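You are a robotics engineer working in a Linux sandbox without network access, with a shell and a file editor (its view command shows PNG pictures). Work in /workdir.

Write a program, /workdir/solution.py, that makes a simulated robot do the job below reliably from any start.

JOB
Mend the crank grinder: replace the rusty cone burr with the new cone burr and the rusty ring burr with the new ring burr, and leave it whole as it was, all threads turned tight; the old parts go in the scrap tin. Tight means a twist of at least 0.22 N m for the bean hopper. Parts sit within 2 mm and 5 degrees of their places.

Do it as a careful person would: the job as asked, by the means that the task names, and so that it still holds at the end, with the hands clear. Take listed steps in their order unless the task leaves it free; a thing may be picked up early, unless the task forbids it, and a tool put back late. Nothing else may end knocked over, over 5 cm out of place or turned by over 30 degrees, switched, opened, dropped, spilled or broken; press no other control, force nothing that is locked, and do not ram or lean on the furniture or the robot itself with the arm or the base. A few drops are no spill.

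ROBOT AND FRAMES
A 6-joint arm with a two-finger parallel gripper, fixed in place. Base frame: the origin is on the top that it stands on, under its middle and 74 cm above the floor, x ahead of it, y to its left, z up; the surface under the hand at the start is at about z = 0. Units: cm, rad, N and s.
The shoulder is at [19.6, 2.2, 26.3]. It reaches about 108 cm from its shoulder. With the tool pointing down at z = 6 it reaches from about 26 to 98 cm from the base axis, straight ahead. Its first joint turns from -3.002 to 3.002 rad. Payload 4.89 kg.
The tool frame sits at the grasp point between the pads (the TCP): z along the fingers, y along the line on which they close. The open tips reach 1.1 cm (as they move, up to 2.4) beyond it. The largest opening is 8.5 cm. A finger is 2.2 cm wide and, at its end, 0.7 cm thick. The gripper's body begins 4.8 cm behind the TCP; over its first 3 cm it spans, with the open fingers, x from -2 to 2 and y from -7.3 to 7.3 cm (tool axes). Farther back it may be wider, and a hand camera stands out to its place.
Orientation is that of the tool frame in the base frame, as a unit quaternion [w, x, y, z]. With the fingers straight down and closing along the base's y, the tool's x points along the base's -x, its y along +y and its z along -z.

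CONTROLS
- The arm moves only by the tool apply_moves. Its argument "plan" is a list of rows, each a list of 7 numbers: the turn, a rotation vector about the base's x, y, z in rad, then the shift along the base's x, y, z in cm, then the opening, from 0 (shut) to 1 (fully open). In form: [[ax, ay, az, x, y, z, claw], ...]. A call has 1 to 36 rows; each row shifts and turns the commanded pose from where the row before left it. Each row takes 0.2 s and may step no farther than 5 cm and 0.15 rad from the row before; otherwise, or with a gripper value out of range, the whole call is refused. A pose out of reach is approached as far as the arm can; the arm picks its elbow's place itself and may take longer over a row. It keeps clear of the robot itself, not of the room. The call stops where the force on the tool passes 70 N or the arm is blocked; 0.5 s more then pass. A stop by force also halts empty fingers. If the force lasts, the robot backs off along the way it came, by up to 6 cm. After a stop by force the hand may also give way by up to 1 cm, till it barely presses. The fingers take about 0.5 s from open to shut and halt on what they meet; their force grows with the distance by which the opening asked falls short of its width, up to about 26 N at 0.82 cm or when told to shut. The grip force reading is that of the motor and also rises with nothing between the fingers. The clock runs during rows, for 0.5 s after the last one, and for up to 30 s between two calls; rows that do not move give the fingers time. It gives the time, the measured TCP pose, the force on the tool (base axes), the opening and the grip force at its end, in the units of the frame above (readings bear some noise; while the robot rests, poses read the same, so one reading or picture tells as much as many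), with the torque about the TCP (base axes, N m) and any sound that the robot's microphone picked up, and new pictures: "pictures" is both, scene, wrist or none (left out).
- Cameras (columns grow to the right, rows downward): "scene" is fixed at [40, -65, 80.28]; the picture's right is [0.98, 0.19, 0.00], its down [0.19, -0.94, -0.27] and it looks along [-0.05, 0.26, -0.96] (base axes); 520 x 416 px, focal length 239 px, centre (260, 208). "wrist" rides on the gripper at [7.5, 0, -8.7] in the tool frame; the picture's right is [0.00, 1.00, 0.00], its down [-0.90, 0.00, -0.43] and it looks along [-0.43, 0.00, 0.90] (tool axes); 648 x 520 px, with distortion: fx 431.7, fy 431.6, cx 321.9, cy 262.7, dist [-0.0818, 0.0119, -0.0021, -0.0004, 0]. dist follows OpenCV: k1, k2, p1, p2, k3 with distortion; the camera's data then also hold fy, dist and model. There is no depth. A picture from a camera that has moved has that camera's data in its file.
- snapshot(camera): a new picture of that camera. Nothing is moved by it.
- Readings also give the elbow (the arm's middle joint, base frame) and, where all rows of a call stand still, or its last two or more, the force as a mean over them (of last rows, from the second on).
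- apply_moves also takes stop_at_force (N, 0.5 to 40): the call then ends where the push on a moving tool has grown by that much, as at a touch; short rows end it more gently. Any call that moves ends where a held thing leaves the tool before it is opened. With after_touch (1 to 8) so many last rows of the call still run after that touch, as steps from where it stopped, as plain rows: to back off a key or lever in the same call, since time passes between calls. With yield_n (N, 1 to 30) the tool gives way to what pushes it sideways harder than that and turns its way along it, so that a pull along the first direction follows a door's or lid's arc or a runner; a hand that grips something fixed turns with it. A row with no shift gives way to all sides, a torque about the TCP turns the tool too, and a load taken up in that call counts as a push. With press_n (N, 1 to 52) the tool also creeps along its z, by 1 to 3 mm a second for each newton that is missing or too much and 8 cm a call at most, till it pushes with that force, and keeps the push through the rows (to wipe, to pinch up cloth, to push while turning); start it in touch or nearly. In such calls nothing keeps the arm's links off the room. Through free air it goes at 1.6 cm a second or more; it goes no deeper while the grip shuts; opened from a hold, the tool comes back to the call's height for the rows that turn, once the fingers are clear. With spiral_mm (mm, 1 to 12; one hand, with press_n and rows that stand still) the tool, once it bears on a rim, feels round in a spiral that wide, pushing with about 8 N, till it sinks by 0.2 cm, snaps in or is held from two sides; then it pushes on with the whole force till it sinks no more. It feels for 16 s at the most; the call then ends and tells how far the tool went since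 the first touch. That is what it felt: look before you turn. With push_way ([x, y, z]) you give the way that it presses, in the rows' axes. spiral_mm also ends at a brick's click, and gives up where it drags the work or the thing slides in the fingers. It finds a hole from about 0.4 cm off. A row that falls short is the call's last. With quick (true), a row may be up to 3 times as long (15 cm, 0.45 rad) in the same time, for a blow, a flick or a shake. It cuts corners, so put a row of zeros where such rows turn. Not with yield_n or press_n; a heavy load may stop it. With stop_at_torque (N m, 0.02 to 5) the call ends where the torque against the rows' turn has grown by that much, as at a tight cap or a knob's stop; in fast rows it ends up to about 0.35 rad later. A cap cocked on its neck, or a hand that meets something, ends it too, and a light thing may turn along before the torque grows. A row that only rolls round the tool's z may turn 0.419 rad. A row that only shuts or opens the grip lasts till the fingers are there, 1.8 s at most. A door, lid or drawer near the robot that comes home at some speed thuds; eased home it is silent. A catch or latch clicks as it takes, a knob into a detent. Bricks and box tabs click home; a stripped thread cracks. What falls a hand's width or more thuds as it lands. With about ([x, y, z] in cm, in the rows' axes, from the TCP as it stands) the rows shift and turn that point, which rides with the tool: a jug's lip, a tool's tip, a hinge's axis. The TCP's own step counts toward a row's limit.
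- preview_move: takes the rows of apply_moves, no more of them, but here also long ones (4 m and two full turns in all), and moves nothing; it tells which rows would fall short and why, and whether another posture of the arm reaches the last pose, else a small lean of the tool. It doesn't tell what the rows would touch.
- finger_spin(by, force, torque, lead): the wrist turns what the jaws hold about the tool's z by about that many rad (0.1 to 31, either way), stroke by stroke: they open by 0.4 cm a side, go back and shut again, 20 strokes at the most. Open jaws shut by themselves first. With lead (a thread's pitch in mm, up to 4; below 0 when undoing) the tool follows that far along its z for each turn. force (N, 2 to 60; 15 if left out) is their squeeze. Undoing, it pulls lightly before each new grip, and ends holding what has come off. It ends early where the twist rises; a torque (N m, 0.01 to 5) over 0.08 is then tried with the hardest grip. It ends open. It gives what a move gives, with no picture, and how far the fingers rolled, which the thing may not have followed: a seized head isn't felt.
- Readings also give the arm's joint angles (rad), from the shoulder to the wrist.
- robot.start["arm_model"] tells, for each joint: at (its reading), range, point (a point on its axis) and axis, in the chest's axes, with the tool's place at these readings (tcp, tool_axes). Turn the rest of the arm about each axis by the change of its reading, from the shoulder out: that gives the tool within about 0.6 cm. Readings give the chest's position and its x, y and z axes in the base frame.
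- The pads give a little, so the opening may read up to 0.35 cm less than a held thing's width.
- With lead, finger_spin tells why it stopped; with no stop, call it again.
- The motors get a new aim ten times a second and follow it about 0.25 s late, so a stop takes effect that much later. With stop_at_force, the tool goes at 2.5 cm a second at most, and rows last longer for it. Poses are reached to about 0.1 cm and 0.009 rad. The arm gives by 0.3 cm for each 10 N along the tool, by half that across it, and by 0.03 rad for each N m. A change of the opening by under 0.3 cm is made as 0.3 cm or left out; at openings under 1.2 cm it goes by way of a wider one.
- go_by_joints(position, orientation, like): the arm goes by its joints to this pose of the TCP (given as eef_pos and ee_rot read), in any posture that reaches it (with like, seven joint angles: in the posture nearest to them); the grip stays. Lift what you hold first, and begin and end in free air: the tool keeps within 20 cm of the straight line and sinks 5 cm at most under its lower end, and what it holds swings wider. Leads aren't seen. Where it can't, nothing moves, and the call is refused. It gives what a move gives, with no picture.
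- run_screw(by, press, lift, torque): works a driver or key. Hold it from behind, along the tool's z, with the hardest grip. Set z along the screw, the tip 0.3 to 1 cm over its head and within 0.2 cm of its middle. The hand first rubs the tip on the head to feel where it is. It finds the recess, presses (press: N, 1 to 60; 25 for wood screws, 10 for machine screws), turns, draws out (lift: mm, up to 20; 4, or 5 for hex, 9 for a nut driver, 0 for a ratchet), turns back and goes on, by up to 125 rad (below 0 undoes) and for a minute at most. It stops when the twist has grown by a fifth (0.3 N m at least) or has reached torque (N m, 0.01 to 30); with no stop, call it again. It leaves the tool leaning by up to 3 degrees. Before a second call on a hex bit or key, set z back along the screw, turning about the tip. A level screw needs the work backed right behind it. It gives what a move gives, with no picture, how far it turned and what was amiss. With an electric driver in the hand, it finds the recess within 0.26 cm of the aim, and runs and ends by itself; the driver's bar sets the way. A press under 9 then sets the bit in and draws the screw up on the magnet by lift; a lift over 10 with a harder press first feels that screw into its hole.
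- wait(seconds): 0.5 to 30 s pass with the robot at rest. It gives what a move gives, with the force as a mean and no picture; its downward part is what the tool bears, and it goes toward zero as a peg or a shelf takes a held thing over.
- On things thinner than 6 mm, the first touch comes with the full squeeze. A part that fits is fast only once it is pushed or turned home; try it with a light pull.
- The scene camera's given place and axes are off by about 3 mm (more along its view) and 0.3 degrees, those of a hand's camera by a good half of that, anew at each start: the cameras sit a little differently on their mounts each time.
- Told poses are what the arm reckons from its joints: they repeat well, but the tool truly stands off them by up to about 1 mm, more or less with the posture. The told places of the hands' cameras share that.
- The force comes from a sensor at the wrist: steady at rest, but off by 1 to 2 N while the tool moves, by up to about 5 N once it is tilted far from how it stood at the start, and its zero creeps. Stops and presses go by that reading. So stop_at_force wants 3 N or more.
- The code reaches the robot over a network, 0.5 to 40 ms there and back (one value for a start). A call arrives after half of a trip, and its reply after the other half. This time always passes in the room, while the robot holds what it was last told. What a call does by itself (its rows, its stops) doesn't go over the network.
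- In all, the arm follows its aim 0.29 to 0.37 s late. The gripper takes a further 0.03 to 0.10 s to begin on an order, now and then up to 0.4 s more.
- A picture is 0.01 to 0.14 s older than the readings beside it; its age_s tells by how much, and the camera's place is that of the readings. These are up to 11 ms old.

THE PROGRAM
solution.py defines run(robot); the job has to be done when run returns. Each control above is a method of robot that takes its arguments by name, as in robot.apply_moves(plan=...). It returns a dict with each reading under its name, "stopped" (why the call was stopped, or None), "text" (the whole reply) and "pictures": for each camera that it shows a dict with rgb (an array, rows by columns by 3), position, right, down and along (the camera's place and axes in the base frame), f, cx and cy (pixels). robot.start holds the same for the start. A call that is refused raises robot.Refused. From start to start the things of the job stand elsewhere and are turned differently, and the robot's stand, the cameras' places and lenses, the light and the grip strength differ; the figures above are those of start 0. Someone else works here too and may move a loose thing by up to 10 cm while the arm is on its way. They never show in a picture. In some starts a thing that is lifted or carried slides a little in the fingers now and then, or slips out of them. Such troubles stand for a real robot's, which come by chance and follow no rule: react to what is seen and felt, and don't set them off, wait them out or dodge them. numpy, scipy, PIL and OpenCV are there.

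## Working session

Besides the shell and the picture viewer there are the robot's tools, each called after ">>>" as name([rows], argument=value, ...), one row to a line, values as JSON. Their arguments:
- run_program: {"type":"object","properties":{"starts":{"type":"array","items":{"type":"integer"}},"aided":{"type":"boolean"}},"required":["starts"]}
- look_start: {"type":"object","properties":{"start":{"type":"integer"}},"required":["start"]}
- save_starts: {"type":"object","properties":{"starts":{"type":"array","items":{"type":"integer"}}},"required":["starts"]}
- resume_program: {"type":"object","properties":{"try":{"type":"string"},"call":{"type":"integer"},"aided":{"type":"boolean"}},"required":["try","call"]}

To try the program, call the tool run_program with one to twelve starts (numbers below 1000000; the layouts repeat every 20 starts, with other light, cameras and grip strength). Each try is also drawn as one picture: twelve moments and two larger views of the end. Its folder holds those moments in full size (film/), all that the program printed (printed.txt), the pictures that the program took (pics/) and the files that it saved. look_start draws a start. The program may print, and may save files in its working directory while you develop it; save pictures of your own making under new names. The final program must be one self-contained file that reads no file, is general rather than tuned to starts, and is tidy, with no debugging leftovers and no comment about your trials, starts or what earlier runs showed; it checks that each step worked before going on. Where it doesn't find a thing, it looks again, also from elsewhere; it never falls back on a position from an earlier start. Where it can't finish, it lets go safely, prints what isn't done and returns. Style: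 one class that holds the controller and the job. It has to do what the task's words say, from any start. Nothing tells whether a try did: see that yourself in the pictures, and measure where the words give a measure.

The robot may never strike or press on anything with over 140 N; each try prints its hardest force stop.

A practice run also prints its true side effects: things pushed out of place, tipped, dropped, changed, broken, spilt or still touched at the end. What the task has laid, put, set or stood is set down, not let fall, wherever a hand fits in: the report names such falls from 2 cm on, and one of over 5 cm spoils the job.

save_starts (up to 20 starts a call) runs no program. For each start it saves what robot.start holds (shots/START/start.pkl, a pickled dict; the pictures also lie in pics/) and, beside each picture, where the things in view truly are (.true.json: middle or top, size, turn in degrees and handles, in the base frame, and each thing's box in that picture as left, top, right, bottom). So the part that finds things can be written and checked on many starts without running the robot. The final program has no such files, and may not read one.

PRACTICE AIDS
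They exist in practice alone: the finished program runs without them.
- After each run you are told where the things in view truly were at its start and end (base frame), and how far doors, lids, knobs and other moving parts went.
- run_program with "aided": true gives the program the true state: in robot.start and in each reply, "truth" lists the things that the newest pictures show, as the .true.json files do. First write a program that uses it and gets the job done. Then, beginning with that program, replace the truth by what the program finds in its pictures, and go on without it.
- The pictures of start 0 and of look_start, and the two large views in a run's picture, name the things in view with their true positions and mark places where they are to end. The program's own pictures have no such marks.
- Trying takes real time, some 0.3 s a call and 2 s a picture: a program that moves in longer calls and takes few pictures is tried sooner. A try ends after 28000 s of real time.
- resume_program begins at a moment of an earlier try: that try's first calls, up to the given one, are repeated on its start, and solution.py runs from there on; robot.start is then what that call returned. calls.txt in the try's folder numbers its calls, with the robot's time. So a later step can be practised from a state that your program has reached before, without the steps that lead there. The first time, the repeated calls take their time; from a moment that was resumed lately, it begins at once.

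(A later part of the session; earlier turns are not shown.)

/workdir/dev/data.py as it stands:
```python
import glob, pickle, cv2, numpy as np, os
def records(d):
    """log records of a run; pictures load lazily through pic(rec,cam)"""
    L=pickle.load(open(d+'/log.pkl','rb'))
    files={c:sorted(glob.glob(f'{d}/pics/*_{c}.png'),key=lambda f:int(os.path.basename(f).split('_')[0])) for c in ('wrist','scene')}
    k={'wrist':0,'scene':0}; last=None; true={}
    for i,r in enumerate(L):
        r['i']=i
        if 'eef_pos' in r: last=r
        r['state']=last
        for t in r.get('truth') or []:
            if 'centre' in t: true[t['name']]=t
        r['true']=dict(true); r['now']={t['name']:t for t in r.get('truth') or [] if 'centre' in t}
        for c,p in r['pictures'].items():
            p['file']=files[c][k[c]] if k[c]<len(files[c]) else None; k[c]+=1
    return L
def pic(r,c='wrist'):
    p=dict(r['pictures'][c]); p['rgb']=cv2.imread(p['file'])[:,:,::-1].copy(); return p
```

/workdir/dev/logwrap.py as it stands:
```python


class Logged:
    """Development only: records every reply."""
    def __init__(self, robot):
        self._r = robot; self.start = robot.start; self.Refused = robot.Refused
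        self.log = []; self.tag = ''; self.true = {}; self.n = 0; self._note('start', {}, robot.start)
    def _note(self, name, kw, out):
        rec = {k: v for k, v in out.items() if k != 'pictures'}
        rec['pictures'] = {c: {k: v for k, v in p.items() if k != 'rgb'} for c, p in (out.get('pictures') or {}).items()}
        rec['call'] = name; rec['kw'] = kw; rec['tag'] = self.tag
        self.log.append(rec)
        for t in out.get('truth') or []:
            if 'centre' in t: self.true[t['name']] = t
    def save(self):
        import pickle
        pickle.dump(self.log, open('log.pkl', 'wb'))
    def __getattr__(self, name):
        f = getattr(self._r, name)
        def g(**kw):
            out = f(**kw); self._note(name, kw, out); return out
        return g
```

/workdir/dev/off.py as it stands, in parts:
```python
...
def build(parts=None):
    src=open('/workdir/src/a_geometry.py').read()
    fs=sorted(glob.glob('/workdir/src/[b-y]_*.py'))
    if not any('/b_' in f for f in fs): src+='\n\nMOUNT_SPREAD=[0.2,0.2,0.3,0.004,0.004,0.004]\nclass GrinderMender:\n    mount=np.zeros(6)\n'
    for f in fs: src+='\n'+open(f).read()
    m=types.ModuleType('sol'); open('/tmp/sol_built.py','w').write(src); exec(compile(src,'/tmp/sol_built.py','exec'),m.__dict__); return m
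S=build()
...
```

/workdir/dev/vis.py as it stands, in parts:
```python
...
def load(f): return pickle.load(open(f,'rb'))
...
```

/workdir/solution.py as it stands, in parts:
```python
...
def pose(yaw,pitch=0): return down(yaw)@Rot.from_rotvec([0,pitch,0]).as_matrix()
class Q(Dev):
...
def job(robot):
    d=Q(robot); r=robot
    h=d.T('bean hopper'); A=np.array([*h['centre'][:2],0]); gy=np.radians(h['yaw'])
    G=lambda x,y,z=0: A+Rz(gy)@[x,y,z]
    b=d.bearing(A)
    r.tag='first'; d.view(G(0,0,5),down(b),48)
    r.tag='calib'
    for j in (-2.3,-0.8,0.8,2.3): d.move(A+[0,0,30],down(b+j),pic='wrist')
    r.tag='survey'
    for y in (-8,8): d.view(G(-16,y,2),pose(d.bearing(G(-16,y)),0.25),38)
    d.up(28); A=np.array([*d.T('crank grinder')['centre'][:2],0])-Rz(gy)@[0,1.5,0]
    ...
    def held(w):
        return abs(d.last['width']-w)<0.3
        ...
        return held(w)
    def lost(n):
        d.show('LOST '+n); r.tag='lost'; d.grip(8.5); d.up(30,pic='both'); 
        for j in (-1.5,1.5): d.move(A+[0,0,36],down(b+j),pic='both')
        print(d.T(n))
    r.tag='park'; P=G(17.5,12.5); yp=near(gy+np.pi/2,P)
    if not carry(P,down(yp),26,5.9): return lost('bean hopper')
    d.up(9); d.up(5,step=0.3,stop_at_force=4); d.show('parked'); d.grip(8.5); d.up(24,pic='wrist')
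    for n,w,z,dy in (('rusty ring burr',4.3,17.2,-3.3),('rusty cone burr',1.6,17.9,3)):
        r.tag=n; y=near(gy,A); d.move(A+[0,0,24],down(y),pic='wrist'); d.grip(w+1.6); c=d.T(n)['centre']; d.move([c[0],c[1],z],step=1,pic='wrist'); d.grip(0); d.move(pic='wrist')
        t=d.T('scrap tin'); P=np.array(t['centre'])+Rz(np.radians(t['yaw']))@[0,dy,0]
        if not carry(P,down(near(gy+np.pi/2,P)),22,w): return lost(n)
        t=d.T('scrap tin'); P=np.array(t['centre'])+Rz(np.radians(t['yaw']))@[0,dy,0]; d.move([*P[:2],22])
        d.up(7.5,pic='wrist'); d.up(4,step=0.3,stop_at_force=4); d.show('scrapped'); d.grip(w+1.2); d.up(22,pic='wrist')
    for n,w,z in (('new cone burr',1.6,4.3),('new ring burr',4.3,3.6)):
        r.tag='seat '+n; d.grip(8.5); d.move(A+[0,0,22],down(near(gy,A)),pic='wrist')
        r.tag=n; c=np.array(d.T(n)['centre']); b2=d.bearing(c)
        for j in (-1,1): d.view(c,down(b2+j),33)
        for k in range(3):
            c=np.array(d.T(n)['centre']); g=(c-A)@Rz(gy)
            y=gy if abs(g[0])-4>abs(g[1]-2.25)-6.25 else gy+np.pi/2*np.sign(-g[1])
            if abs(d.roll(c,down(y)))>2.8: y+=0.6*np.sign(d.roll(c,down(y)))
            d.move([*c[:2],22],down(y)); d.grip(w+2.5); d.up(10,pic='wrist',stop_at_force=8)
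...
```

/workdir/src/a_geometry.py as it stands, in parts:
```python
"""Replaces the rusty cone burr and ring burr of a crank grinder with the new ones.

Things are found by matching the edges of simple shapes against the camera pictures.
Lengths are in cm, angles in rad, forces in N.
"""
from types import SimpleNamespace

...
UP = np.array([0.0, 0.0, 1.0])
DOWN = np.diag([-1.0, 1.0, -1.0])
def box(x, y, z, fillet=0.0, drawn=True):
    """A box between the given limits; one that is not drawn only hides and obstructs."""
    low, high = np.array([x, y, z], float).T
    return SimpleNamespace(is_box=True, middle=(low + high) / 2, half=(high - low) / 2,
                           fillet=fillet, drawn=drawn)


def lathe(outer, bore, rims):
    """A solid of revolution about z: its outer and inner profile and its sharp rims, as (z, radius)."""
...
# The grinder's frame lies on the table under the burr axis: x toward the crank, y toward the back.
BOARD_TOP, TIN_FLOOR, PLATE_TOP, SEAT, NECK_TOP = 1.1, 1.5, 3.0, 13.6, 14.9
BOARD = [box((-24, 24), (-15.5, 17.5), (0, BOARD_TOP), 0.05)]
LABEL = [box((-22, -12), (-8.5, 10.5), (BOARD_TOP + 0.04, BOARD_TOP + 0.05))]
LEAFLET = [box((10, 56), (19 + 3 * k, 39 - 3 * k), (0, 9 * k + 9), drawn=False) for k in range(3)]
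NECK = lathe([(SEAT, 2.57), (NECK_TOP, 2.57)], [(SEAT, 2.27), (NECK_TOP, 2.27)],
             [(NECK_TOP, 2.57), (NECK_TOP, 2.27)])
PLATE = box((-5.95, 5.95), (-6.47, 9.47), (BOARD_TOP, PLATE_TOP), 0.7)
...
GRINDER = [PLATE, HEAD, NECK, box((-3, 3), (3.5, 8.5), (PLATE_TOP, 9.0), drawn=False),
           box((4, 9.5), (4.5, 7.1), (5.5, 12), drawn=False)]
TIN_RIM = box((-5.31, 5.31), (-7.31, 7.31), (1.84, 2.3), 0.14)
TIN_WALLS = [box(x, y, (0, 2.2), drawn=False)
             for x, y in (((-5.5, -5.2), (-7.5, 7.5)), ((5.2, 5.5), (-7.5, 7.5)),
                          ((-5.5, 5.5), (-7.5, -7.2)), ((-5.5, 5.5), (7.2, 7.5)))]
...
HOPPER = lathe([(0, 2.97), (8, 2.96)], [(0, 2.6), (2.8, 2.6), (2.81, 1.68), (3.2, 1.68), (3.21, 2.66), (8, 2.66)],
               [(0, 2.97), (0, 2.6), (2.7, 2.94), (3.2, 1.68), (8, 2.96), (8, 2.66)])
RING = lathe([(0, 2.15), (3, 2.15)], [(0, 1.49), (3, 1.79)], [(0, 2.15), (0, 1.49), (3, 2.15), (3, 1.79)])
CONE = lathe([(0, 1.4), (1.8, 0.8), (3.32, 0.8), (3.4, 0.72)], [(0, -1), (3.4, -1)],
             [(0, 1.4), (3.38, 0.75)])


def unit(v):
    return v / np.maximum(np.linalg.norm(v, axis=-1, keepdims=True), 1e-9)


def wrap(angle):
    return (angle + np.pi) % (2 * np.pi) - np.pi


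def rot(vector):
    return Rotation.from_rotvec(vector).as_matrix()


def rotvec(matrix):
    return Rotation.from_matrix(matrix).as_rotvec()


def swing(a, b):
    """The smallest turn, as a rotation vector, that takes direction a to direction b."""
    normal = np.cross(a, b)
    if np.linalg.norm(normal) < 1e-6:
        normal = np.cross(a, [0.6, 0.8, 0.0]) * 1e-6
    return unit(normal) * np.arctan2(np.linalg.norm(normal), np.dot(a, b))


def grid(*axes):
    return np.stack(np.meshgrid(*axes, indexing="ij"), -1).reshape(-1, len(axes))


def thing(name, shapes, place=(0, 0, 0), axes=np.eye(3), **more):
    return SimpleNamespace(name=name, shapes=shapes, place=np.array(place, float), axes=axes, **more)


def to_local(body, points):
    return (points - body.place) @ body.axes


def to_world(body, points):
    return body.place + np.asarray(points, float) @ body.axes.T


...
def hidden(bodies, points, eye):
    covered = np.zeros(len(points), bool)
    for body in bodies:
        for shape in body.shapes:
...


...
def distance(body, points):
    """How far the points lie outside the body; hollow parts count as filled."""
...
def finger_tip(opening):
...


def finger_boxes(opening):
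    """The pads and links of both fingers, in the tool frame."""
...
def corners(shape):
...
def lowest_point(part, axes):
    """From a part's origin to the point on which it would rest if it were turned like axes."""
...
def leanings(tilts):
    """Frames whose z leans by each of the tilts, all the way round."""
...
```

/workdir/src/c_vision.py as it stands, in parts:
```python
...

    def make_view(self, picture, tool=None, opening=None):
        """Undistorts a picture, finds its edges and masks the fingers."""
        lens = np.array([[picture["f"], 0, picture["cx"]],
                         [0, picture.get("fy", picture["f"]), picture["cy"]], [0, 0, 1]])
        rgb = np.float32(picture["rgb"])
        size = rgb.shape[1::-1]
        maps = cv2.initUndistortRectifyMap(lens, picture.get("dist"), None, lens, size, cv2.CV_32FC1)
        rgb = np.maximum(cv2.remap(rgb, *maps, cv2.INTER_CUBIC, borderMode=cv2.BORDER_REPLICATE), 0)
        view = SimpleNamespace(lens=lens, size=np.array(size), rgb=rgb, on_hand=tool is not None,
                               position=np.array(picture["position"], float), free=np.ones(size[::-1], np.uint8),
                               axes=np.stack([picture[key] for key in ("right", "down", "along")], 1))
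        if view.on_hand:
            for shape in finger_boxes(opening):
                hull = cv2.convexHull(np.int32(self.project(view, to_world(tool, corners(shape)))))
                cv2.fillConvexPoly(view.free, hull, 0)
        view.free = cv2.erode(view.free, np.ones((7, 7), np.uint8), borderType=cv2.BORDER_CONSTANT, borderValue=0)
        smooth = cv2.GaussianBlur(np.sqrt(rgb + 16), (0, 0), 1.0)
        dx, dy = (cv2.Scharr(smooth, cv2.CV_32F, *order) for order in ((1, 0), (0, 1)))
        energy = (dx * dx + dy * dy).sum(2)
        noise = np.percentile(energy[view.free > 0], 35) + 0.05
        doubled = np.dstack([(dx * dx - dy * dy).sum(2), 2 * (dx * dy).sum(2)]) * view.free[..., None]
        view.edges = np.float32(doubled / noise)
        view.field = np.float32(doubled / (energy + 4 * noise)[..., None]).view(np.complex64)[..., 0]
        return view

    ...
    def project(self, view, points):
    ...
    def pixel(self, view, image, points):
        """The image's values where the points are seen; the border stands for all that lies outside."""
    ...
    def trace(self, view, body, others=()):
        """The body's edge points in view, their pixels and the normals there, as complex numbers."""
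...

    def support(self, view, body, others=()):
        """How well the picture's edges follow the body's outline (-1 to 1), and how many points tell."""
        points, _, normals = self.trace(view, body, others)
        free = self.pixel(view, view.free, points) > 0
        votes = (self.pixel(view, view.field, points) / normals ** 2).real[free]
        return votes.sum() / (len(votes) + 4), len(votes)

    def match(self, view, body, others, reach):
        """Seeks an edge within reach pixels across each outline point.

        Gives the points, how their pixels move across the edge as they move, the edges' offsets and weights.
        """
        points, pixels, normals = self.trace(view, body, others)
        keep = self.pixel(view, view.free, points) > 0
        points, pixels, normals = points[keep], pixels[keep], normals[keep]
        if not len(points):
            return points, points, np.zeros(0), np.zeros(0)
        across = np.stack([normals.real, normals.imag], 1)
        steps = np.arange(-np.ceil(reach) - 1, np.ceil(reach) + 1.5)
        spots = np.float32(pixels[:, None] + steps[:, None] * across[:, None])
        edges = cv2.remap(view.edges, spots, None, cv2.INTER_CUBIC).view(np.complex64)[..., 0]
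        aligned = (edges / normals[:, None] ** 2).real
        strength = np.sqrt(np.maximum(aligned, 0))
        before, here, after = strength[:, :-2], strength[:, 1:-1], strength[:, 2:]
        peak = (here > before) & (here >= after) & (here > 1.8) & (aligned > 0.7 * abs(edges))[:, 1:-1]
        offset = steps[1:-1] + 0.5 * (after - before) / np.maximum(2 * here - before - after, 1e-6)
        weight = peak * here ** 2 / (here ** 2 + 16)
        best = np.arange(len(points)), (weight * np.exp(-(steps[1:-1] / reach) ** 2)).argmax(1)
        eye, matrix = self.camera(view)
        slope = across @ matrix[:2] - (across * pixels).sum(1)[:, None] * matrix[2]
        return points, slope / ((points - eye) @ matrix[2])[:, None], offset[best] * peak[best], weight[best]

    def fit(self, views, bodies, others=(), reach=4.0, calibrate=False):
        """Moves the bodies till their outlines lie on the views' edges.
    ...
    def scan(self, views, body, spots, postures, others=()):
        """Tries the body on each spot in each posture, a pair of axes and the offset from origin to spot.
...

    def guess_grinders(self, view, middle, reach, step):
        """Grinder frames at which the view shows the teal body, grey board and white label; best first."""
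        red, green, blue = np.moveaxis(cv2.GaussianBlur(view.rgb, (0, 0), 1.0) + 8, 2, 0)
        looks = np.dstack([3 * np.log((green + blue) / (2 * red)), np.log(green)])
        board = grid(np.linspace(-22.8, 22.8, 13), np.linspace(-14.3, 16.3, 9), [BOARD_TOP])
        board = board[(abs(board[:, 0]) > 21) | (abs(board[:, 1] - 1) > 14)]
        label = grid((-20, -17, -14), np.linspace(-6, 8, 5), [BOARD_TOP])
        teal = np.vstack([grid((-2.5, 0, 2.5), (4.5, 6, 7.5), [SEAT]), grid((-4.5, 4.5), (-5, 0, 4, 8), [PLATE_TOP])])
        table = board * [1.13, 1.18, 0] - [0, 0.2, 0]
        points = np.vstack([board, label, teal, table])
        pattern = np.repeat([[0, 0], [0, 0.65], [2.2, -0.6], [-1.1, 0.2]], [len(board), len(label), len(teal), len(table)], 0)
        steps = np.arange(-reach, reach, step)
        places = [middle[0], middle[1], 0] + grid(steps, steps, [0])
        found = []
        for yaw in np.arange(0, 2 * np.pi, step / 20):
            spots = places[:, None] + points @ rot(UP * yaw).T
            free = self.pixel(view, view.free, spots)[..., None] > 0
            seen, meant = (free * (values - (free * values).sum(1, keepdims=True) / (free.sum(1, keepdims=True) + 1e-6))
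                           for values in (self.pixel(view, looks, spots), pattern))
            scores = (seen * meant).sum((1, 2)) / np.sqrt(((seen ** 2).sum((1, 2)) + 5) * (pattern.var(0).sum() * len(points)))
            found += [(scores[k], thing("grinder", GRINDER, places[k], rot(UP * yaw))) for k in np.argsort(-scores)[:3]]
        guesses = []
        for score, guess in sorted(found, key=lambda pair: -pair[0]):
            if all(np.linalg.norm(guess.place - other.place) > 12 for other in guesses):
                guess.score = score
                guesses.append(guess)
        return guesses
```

View /workdir/view/a.png

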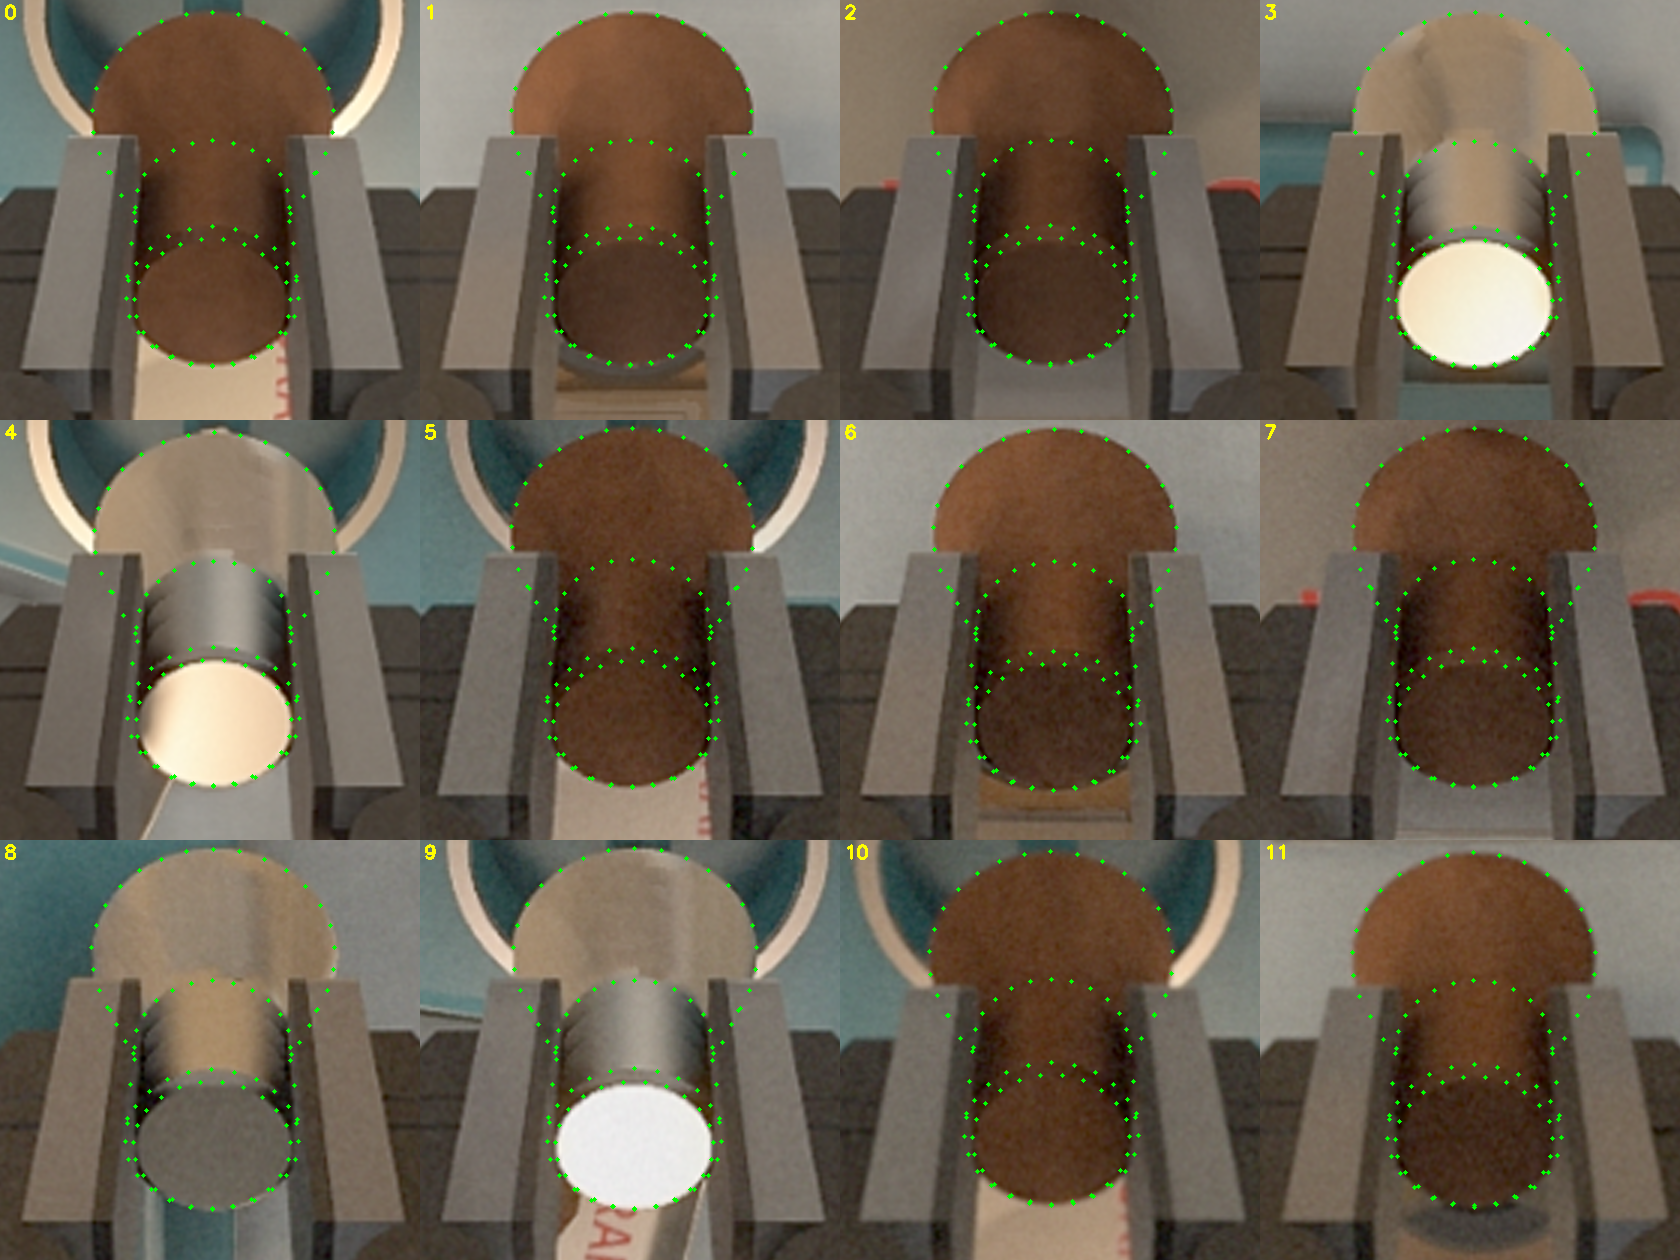

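```bash
cd /workdir; python3 - <<'E'
s=open('src/a_geometry.py').read()
s=s.replace('''CONE = lathe([(0, 1.4), (1.8, 0.8), (3.32, 0.8), (3.4, 0.72)], [(0, -1), (3.4, -1)],
             [(0, 1.4), (3.38, 0.75)])
''','''CONE = lathe([(0, 1.4), (1.8, 0.8), (3.3, 0.8), (3.4, 0.7)], [(0, -1), (3.4, -1)], [(0, 1.4), (3.3, 0.8), (3.4, 0.7)])

# How each kind is handled: the height of the grip on it when taken from above, from the side and from
# below, how far the finger tips reach past that height, its tilt when it lies, and where its underside
# first meets the grinder and finally sits.
HOPPER_KIND = dict(shapes=[HOPPER], grip_heights=(5.0, 5.0, 3.0), bite=1.2, lying=np.pi / 2, meets=14.7, sits=13.8)
RING_KIND = dict(shapes=[RING], grip_heights=(2.35, 2.5, 0.8), bite=0.8, lying=np.pi / 2, meets=NECK_TOP, sits=SEAT,
                 key_period=np.pi, key_play=0.035)
CONE_KIND = dict(shapes=[CONE], grip_heights=(2.6, 2.95, 0.5), bite=0.7, lying=1.75, meets=15.4, sits=SEAT,
                 key_period=np.pi / 3, key_play=0.16)
THREAD_PITCH_MM = 3
TIGHTENING_TORQUE = 0.32

# The hand and the arm.
FULL_OPENING = 8.5
CAMERA_PLACE = np.array([7.5, 0, -8.7])
CAMERA_SIGHT = np.array([-0.339, 0, 0.941])
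MOUNT_SPREAD = (0.2, 0.2, 0.3, 0.004, 0.004, 0.004)
PIVOT = np.array([6.0, 0, 0])
SHOULDER_OFFSET, WRIST_LENGTH, LINK_RADIUS = 13.4, 24.2, 6.0
MOST_ROLL, MOST_LEAN = 2.7, np.radians(52)
TRAVEL_HEIGHT, HOVER_HEIGHT = 15.0, 19.5
NEAR, FAR, OVERVIEW = 24.0, 36.0, 52.0

# Shares of an outline that the pictures must bear out.
FAINT, FAIR, GOOD = 0.28, 0.4, 0.55
RUST_REDNESS = 0.33
ATTEMPTS = 10

# Raised where a step went wrong and is to be tried again.
Setback = InterruptedError
''')
s=s.replace('from types import SimpleNamespace','import heapq\nfrom functools import lru_cache\nfrom types import SimpleNamespace')
s=s.replace('BOARD = [box((-24, 24), (-15.5, 17.5), (0, BOARD_TOP), 0.05)]\nLABEL = [box((-22, -12), (-8.5, 10.5), (BOARD_TOP + 0.04, BOARD_TOP + 0.05))]','TABLE = box((-200, 200), (-200, 200), (-20, 0), drawn=False)\nBOARD = box((-24, 24), (-15.5, 17.5), (0, BOARD_TOP), 0.05)\nLABEL = box((-22, -12), (-8.5, 10.5), (1.14, 1.15))')
s=s.replace('BOARD_TOP, TIN_FLOOR, PLATE_TOP, SEAT, NECK_TOP = 1.1, 1.5, 3.0','BOARD_TOP, PLATE_TOP, SEAT, NECK_TOP = 1.1, 3.0')
s=s.replace('TIN_WALLS = ','TIN_FLOOR = box((-5.2, 5.2), (-7.2, 7.2), (0, 0.4), drawn=False)\nTIN_WALLS = ')
s=s.replace('''def thing(name, shapes, place=(0, 0, 0), axes=np.eye(3), **more):
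    return SimpleNamespace(name=name, shapes=shapes, place=np.array(place, float), axes=axes, **more)
''','''def pose(place, axes):
    return SimpleNamespace(place=np.array(place, float), axes=axes)


def thing(name, shapes, place=(0, 0, 0), axes=np.eye(3), known=False, **more):
    return SimpleNamespace(name=name, shapes=shapes, place=np.array(place, float), axes=axes, known=known, **more)


def compose(a, b):
    return pose(to_world(a, b.place), a.axes @ b.axes)


def inverse(a):
    return pose(-a.place @ a.axes, a.axes.T)


def raised(a, height):
    return pose(a.place + UP * height, a.axes)


def backed(tool, length):
    return pose(tool.place - length * tool.axes[:, 2], tool.axes)


def put(body, at):
    body.place, body.axes = at.place.copy(), at.axes


def middle_of(body):
    return to_world(body, body.shapes[0].middle)


def tilt_of(body):
    return np.arccos(np.clip(body.axes[2, 2], -1, 1))
''')
s+='''

def skin(shape, spacing):
    """Points all over a shape."""
    if shape.is_box:
        return shape.middle + grid(*(np.linspace(-half, half, 2 + int(2 * half / spacing)) for half in shape.half))
    z, a = grid(np.linspace(*shape.outer[[0, -1], 0], 2 + int(2 * shape.half[2] / spacing)),
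                np.arange(16) * np.pi / 8).T
    radius = np.interp(z, *shape.outer.T)
    return np.stack([radius * np.cos(a), radius * np.sin(a), z], 1)


@lru_cache(maxsize=None)
def hand_points(opening):
    """Points all over the fingers, the gripper's body and the camera, in the tool frame."""
    body = [box((-2, 2), (-4, 4), (-8, -4.8)), box((-5.6, -3.4), (-1.7, 1.7), (-11.8, -7.3)),
            box((3.8, 10.1), (-1.4, 1.4), (-12, -8.2)), lathe([(-20, 4), (-8, 3.8)], [], [])]
    return np.vstack([skin(shape, 1.2) for shape in finger_boxes(opening)] + [skin(shape, 1.8) for shape in body])


def wrist_frame(place, along):
    """For a tool at place that points along: its axes with the last joint at zero, and the elbow's axis."""
    wrist = place - WRIST_LENGTH * along - PIVOT
    bearing = np.arctan2(wrist[1], wrist[0]) - np.arcsin(min(SHOULDER_OFFSET / np.hypot(wrist[0], wrist[1]), 1))
    sideways = np.array([-np.sin(bearing), np.cos(bearing), 0])
    x = unit(np.cross(sideways, along))
    return np.stack([x, np.cross(along, x), along], 1), sideways


def roll_of(tool):
    """The angle of the last joint."""
    return rotvec(wrist_frame(tool.place, tool.axes[:, 2])[0].T @ tool.axes)[2]


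def link_points(tool):
    """Points along the middle of the wrist's links and the lower forearm."""
    axes, sideways = wrist_frame(tool.place, tool.axes[:, 2])
    wrist = tool.place - WRIST_LENGTH * tool.axes[:, 2]
    knee = wrist + 10 * axes[:, 0]
    forearm = knee - 12.7 * sideways
    joints = [wrist, knee, forearm, forearm + 15 * unit(PIVOT + 65 * UP - forearm)]
    return np.vstack([np.linspace(a, b, 4) for a, b in zip(joints, joints[1:])])


def path(start, goal, step, turn):
    """Poses from start to goal that go round the arm's base and keep the wrist's roll within its range."""
    def state(tool):
        x, y, z = tool.place
        return np.array([np.hypot(x, y), np.arctan2(y, x), z, roll_of(tool), *swing(-UP, tool.axes[:, 2])])

    def poses(count):
        for radius, bearing, z, roll, *lean in np.linspace(state(start), state(goal), count + 1):
            place = np.array([radius * np.cos(bearing), radius * np.sin(bearing), z])
            yield pose(place, wrist_frame(place, rot(lean) @ -UP)[0] @ rot(UP * roll))

    rough = rows_along(list(poses(8)))
    most = max(np.linalg.norm(rough[:, 3:], axis=1).max() / step, np.linalg.norm(rough[:, :3], axis=1).max() / turn)
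    return list(poses(int(8 * most) + 1))


def rows_along(poses):
    return np.array([[*rotvec(b.axes @ a.axes.T), *(b.place - a.place)] for a, b in zip(poses, poses[1:])])
'''
s=s.replace('''    normal = np.cross(a, b)
    if np.linalg.norm(normal) < 1e-6:
        normal = np.cross(a, [0.6, 0.8, 0.0]) * 1e-6
''','''    normal = np.cross(a, b)
''')
open('src/a_geometry.py','w').write(s)
E
cat > src/b_arm.py <<'E'

class GrinderMender:
    """Sees the grinder and its parts, moves the arm and does the repair."""

    def __init__(self, robot):
        self.robot = robot
        self.mount = np.zeros(6)
        self.chance = np.random.default_rng(0)
        self.setbacks = 0
        self.claw = 1.0
        self.held = self.grip = self.tool = self.opening = None
        self.read(robot.start)
        self.aim = self.tool
        self.table = thing("table", [TABLE], known=True)
        self.board = thing("board", [BOARD, LABEL])
        self.leaflet = thing("leaflet", LEAFLET)
        self.grinder = thing("grinder", GRINDER)
        self.tin = thing("scrap tin", [TIN_RIM, TIN_FLOOR, *TIN_WALLS])
        self.parts = [thing(name, rusty="rusty" in name, fastened=False, views=[], **kind) for name, kind in (
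            ("bean hopper", HOPPER_KIND), ("rusty ring burr", RING_KIND), ("rusty cone burr", CONE_KIND),
            ("new cone burr", CONE_KIND), ("new ring burr", RING_KIND))]
        self.hopper, self.old_ring, self.old_cone, self.new_cone, self.new_ring = self.parts

    def standing(self, *without):
        """The things known to stand on the board or the table."""
        left_out = [body.name for body in (*without, self.held) if body]
        return [body for body in (self.grinder, self.tin, self.leaflet, *self.parts)
                if body.known and body.name not in left_out]

    # Moving

    def read(self, reply):
        w, x, y, z = reply["ee_rot"]
        self.tool = pose(reply["eef_pos"], Rotation.from_quat([x, y, z, w]).as_matrix())
        self.opening = reply["width"]
        if self.held:
            put(self.held, compose(self.tool, self.grip))

    def grips(self, part):
        """Whether the fingers stand as far apart as the part is wide."""
        radii = part.shapes[0].outer[:, 1]
        return 2 * radii.min() - 0.4 < self.opening < 2 * radii.max() + 0.9

    def send(self, rows, **options):
        """Runs the rows and gives the reply; anything but a clean run or a touch asked for is a setback."""
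        reply = self.robot.apply_moves(plan=[[*map(float, row), self.claw] for row in rows], **options)
        self.read(reply)
        aim, stopped = self.aim, reply["stopped"] or ""
        for row in rows:
            aim = pose(aim.place + row[3:], rot(row[:3]) @ aim.axes)
        lag, twist = self.tool.place - aim.place, rotvec(self.tool.axes @ aim.axes.T)
        led = stopped or "press_n" in options
        followed = not led and np.linalg.norm(lag) < 0.5 and np.linalg.norm(twist) < 0.05
        self.aim = pose(aim.place + 0.4 * lag, rot(0.4 * twist) @ aim.axes) if followed else self.tool
        if self.held and "left the tool" in stopped:
            self.read(self.robot.wait(seconds=1))
        if self.held and not self.grips(self.held):
            self.held.known, self.held = False, None
            raise Setback("it slipped out of the fingers")
        if any(sign in stopped for sign in ("left the tool", "limit", "blocked")):
            raise Setback(stopped)
        if not led and np.linalg.norm(lag) > 1.5:
            raise Setback("the arm fell short")
        return reply

    def follow(self, poses, **options):
        """Moves through the poses; tells whether a touch ended the move."""
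        rows = rows_along(poses)
        return any(self.send(rows[k:k + 36], **options)["stopped"] for k in range(0, len(rows), 36))

    def move(self, goal, step=3.5, **options):
        return self.follow(path(self.aim, goal, step, 0.14), **options)

    def set_opening(self, opening):
        claw = float(np.clip(opening / FULL_OPENING, 0, 1))
        if claw != self.claw:
            self.claw = claw
            self.send(np.zeros((1, 6)))

    def spin(self, way, **options):
        """Turns the hopper along its thread, 1 to tighten and -1 to undo; tells why that stopped, if it did."""
        turned, stopped = 0, None
        while not stopped and turned < 30:
            reply = self.robot.finger_spin(by=way * (31 - turned), force=30, lead=way * THREAD_PITCH_MM, **options)
            turned += max(abs(reply.get("fingers rolled", 0)), 5)
            stopped = reply["stopped"]
            self.read(reply)
        self.aim = self.tool
        self.claw = 0.0 if "still held" in (stopped or "") else min(self.opening / FULL_OPENING, 1.0)
        return stopped or ""

    # Planning

    def gaps(self, tools, opening, bodies, load=False):
        """How far hand, wrist and, with load, the held part stay from each of the bodies at all these poses."""
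        points = hand_points(round(opening, 1))
        if load and self.held:
            points = np.vstack([points, to_world(self.grip, skin(self.held.shapes[0], 1.2))])
        points = np.vstack([to_world(tool, points) for tool in tools])
        links = np.vstack([link_points(tool) for tool in tools])
        return np.array([min(distance(body, points).min(), distance(body, links).min() - LINK_RADIUS)
                         for body in bodies])

    def obstacles(self, *without):
        return [self.table, *[self.board] * self.board.known, *self.standing(*without)]

    def route(self, goal):
        """The corners of a way up, across and down to goal."""
        far = np.linalg.norm((goal.place - self.aim.place)[:2]) > 4
        height = max(self.aim.place[2], goal.place[2], TRAVEL_HEIGHT * far)
        while True:
            ends = [raised(end, height - end.place[2]) for end in (self.aim, goal)]
            if height > 45 or self.gaps(path(*ends, 2, 0.3), self.opening, self.obstacles(), True).min() > 2:
                return [*ends, goal]
            height += 1.5

    def travel(self, goal):
        for corner in self.route(goal):
            if abs(rows_along([self.aim, corner]) * [10, 10, 10, 1, 1, 1]).max() > 0.1:
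                self.move(corner)

    def reaches(self, goal, standoff):
        turns = [self.aim, *self.route(backed(goal, standoff)), goal]
        poses = [self.aim] + [p for a, b in zip(turns, turns[1:]) for p in path(a, b, 12, 0.6)[1:]]
        reply = self.robot.preview_move(plan=[[*map(float, row), self.claw] for row in rows_along(poses)[:36]])
        return "row" not in str(reply.get("would fall short"))

    def choose(self, options, standoff=0.0, least=0.08, target=None):
        """The best of the options (cost, tool pose, openings) that the arm reaches with the hand clear.

        The hand comes in along its fingers from standoff, at the first of the openings, round target.
        """
        bodies, roll_now = self.obstacles(target), roll_of(self.aim)
        queue = []
        for k, (cost, tool, _) in enumerate(options):
            roll = roll_of(tool)
            if abs(roll) < MOST_ROLL:
                variety = self.chance.random() * min(self.setbacks, 3) * 0.5
                queue.append((cost + 0.2 * abs(roll - roll_now) + variety, k, False))
        heapq.heapify(queue)
        previews = 0
        while queue and previews < 60:
            cost, k, clear = heapq.heappop(queue)
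            _, tool, openings = options[k]
            if clear:
                previews += 1
                if self.reaches(tool, standoff):
                    return tool, openings[0]
                continue
            way = [backed(tool, length) for length in np.linspace(0, standoff, 3)]
            way += [raised(way[-1], height) for height in (4, 8)]
            gaps = np.minimum(self.gaps(way, openings[0], bodies), self.gaps([tool], openings[-1], bodies))
            if gaps.min() > least and (not target or self.gaps(way[:2], openings[0], [target])[0] > 0.1):
                heapq.heappush(queue, (cost + 0.7 * (np.maximum(least + 1.5 - gaps, 0) ** 2).sum(), k, True))
        raise Setback("the hand finds no clear way")

E
python3 - <<'E'
s=open('/workdir/src/c_vision.py').read()
a=s.index('    def make_view'); b=s.index('        view.free = cv2.erode')
s=s[:a]+'''    def make_view(self, picture, covers=None):
        """Undistorts a picture and finds its edges; for the hand camera, covers are sets of points to mask."""
        lens = np.array([[picture["f"], 0, picture["cx"]],
                         [0, picture.get("fy", picture["f"]), picture["cy"]], [0, 0, 1]])
        rgb = np.float32(picture["rgb"])
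        size = rgb.shape[1::-1]
        maps = cv2.initUndistortRectifyMap(lens, picture.get("dist"), None, lens, size, cv2.CV_32FC1)
        rgb = np.maximum(cv2.remap(rgb, *maps, cv2.INTER_CUBIC, borderMode=cv2.BORDER_REPLICATE), 0)
        view = SimpleNamespace(lens=lens, size=np.array(size), rgb=rgb, on_hand=covers is not None,
                               position=np.array(picture["position"], float), free=np.ones(size[::-1], np.uint8),
                               axes=np.stack([picture[key] for key in ("right", "down", "along")], 1))
        for points in covers or ():
            cv2.fillConvexPoly(view.free, cv2.convexHull(np.int32(self.project(view, points))), 0)
'''+s[b:]
a=s.index('    def support'); b=s.index('    def match')
s=s[:a]+'''    def rating(self, views, body, others=()):
        """How well the views' edges follow the body's outline (-1 to 1), and how many points tell."""
        votes = []
        for view in views:
            points, _, normals = self.trace(view, body, others)
            free = self.pixel(view, view.free, points) > 0
            votes.extend((self.pixel(view, view.field, points) / normals ** 2).real[free])
        return sum(votes) / (len(votes) + 10), len(votes)

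    def is_rusty(self, views, part):
        points = to_world(part, skin(part.shapes[0], 0.5) * [0.9, 0.9, 1])
        colours = np.vstack([self.pixel(view, view.rgb, points)[self.pixel(view, view.free, points) > 0]
                             for view in views]) + 4
        return len(colours) > 0 and np.median(np.log(colours[:, 0] / colours[:, 1])) > RUST_REDNESS

'''+s[b:]
a=s.index('    def guess_grinders')
s=s[:a]+'''    def colour_guesses(self, view, places):
        """Those places, with their turns, at which the view shows most like grinder, board, label and table."""
        red, green, blue = np.moveaxis(cv2.GaussianBlur(view.rgb, (0, 0), 1.0) + 8, 2, 0)
        looks = np.dstack([3 * np.log((green + blue) / (2 * red)), np.log(green)])
        board = grid(np.linspace(-22.8, 22.8, 13), np.linspace(-14.3, 16.3, 9), [BOARD_TOP])
        board = board[(abs(board[:, 0]) > 21) | (abs(board[:, 1] - 1) > 14)]
        patches = [(board, (0, 0)), (board * [1.13, 1.18, 0], (-1.1, 0.2)),
                   (grid((-20, -17, -14), np.linspace(-6, 8, 5), [BOARD_TOP]), (0, 0.65)),
                   (grid((-2.5, 0, 2.5), (4.5, 6, 7.5), [SEAT]), (2.2, -0.6)),
                   (grid((-4.5, 4.5), (-5, 0, 4, 8), [PLATE_TOP]), (2.2, -0.6))]
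        points = np.vstack([patch for patch, _ in patches])
        pattern = np.vstack([np.tile(look, (len(patch), 1)) for patch, look in patches])
        pattern -= pattern.mean(0)
        found = []
        for yaw in np.arange(0, 2 * np.pi, 0.1):
            spots = places[:, None] + points @ rot(UP * yaw).T
            free = self.pixel(view, view.free, spots)[..., None] > 0
            seen = free * self.pixel(view, looks, spots)
            seen = free * (seen - seen.sum(1, keepdims=True) / (free.sum(1, keepdims=True) + 1e-6))
            scores = (seen * pattern).sum((1, 2)) / np.sqrt((seen ** 2).sum((1, 2)) + 5)
            found += [(scores[k], pose(places[k], rot(UP * yaw))) for k in np.argsort(-scores)[:3]]
        guesses = []
        for _, guess in sorted(found, key=lambda pair: -pair[0]):
            if all(np.linalg.norm(guess.place - other.place) > 6 or abs(rotvec(guess.axes.T @ other.axes)[2]) > 0.3
                   for other in guesses):
                guesses.append(guess)
        return guesses[:5]

    def seek_board(self, view, middle, reach):
        """The pose at which the board's and the label's edges fit the view best, and its rating."""
        steps = np.arange(-reach, reach, 1 + reach / 60)
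        places = [middle[0], middle[1], 0] + grid(steps, steps, [0])
        places = places[abs(np.linalg.norm(places, axis=1) - 62) < 33]
        best = (0, None)
        for guess in self.colour_guesses(view, places) if len(places) else ():
            for frame in (guess, compose(guess, pose(2 * BOARD.middle * [1, 1, 0], rot(UP * np.pi)))):
                board = thing("board", self.board.shapes, frame.place, frame.axes)
                span = 2.5 * view.lens[0, 0] / np.linalg.norm(view.position - board.place)
                for pixels in (span, span / 2):
                    self.fit([view], [(board, (2, 2, 1e-3, 1e-4, 1e-4, 0.1))], reach=max(pixels, 2))
                best = max(best, (self.rating([view], board)[0], board), key=lambda pair: pair[0])
        return best

'''
open('/workdir/src/c_vision.py','w').write(s)
E
cat > src/d_finding.py <<'E'
    # Finding

    def look(self):
        """A view from the hand camera at rest; the pose of a held part is measured from it on the way."""
        picture = self.send(np.zeros((1, 6)), pictures="wrist")["pictures"]["wrist"]
        covers = [to_world(self.tool, corners(shape)) for shape in finger_boxes(self.opening)]
        if self.held:
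            self.measure_grip(self.make_view(picture, covers))
            covers.append(to_world(self.held, skin(self.held.shapes[0], 1.2)))
        return self.make_view(picture, covers)

    def measure_grip(self, view):
        """Notes where the held part sits between the fingers, in which it may have slid or tipped."""
        part = self.held
        trials = [thing(part.name, part.shapes, part.place, part.axes)]
        spread = (0.15, 0.04, 0.15, 0.004, 0.05, 1e-4)
        self.fit([view], [(trials[0], spread)], reach=3)
        if self.rating([view], trials[0])[0] < GOOD:
            pivot = UP * part.grip_heights[0]
            slides = grid(np.arange(-1, 1.01, 0.08), [0], np.arange(-0.8, 2 * part.bite + 1.2, 0.08))
            tipped = [part.axes @ rot([0, angle, 0]) for angle in np.arange(-0.7, 0.71, 0.05)]
            trials += self.scan([view], part, to_world(part, pivot) + slides @ self.tool.axes.T,
                                [(axes, axes @ pivot) for axes in tipped])[:6]
            for trial in trials[1:]:
                self.fit([view], [(trial, spread)], reach=3)
        ratings = np.array([self.rating([view], trial)[0] for trial in trials])
        ratings[0] += 0.05
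        if ratings.max() > FAIR:
            put(part, trials[ratings.argmax()])
            self.grip = compose(inverse(self.tool), part)

    def look_at(self, point, length, count):
        """Views of a point from about that far, from count different sides."""
        if not self.held:
            self.set_opening(FULL_OPENING)
        screens = [body for body in self.standing() if distance(body, point) > 0.3]
        around = point + grid((-1.5, 1.5), (-1.5, 1.5), [0])
        views, taken = [], []
        for _ in range(count):
            options = []
            for yaw, farther in grid(np.arange(16) * np.pi / 8, (0, 4, 8, 14)):
                axes = rot(UP * yaw) @ DOWN
                eye = point - axes @ CAMERA_SIGHT * (length + farther)
                apart = min([np.linalg.norm(rotvec(axes.T @ other)) for other in taken] + [2.0])
                cost = 0.15 * farther + 6 * hidden(screens, around, eye).mean() - 2 * apart
                options.append((cost, pose(eye - axes @ CAMERA_PLACE, axes), [self.opening]))
            goal, _ = self.choose(options, least=8 if self.held else 2.2)
            self.travel(goal)
            taken.append(goal.axes)
            views.append(self.look())
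        return views

    def ground(self, middle, reach, step, tops):
        """Spots round middle, each on the table or the last of the tops (body, box) that lies there."""
        steps = np.arange(-reach, reach, step)
        spots = [middle[0], middle[1], 0] + grid(steps, steps, [0])
        for body, top in tops:
            local = to_local(body, spots)
            over = (abs(local - top.middle) < top.half)[:, :2].all(1)
            local[:, 2] = top.middle[2] + top.half[2]
            spots[over, 2] = to_world(body, local[over])[:, 2]
        return spots

    def track(self, views):
        """Checks grinder and tin against the views and follows them; tells whether both were where believed."""
        stayed = True
        for body, spread in ((self.grinder, (0.3, 0.3, 1e-3, 1e-4, 1e-4, 0.04)),
                             (self.tin, (0.3, 0.3, 0.1, 0.02, 0.02, 0.04))):
            others = self.standing(body)
            if body.known and self.rating(views, body, others)[1] < 30:
                continue
            trials = [thing(body.name, body.shapes, body.place, body.axes)]
            self.fit(views, [(trials[0], spread)], others, reach=6)
            if self.rating(views, trials[0], others)[0] < FAIR:
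                others = [other for other in others if not self.on_axis(other, 1.0)]
                spots = self.ground(body.place, 13, 0.3, [(self.board, BOARD)] * (body is self.tin))
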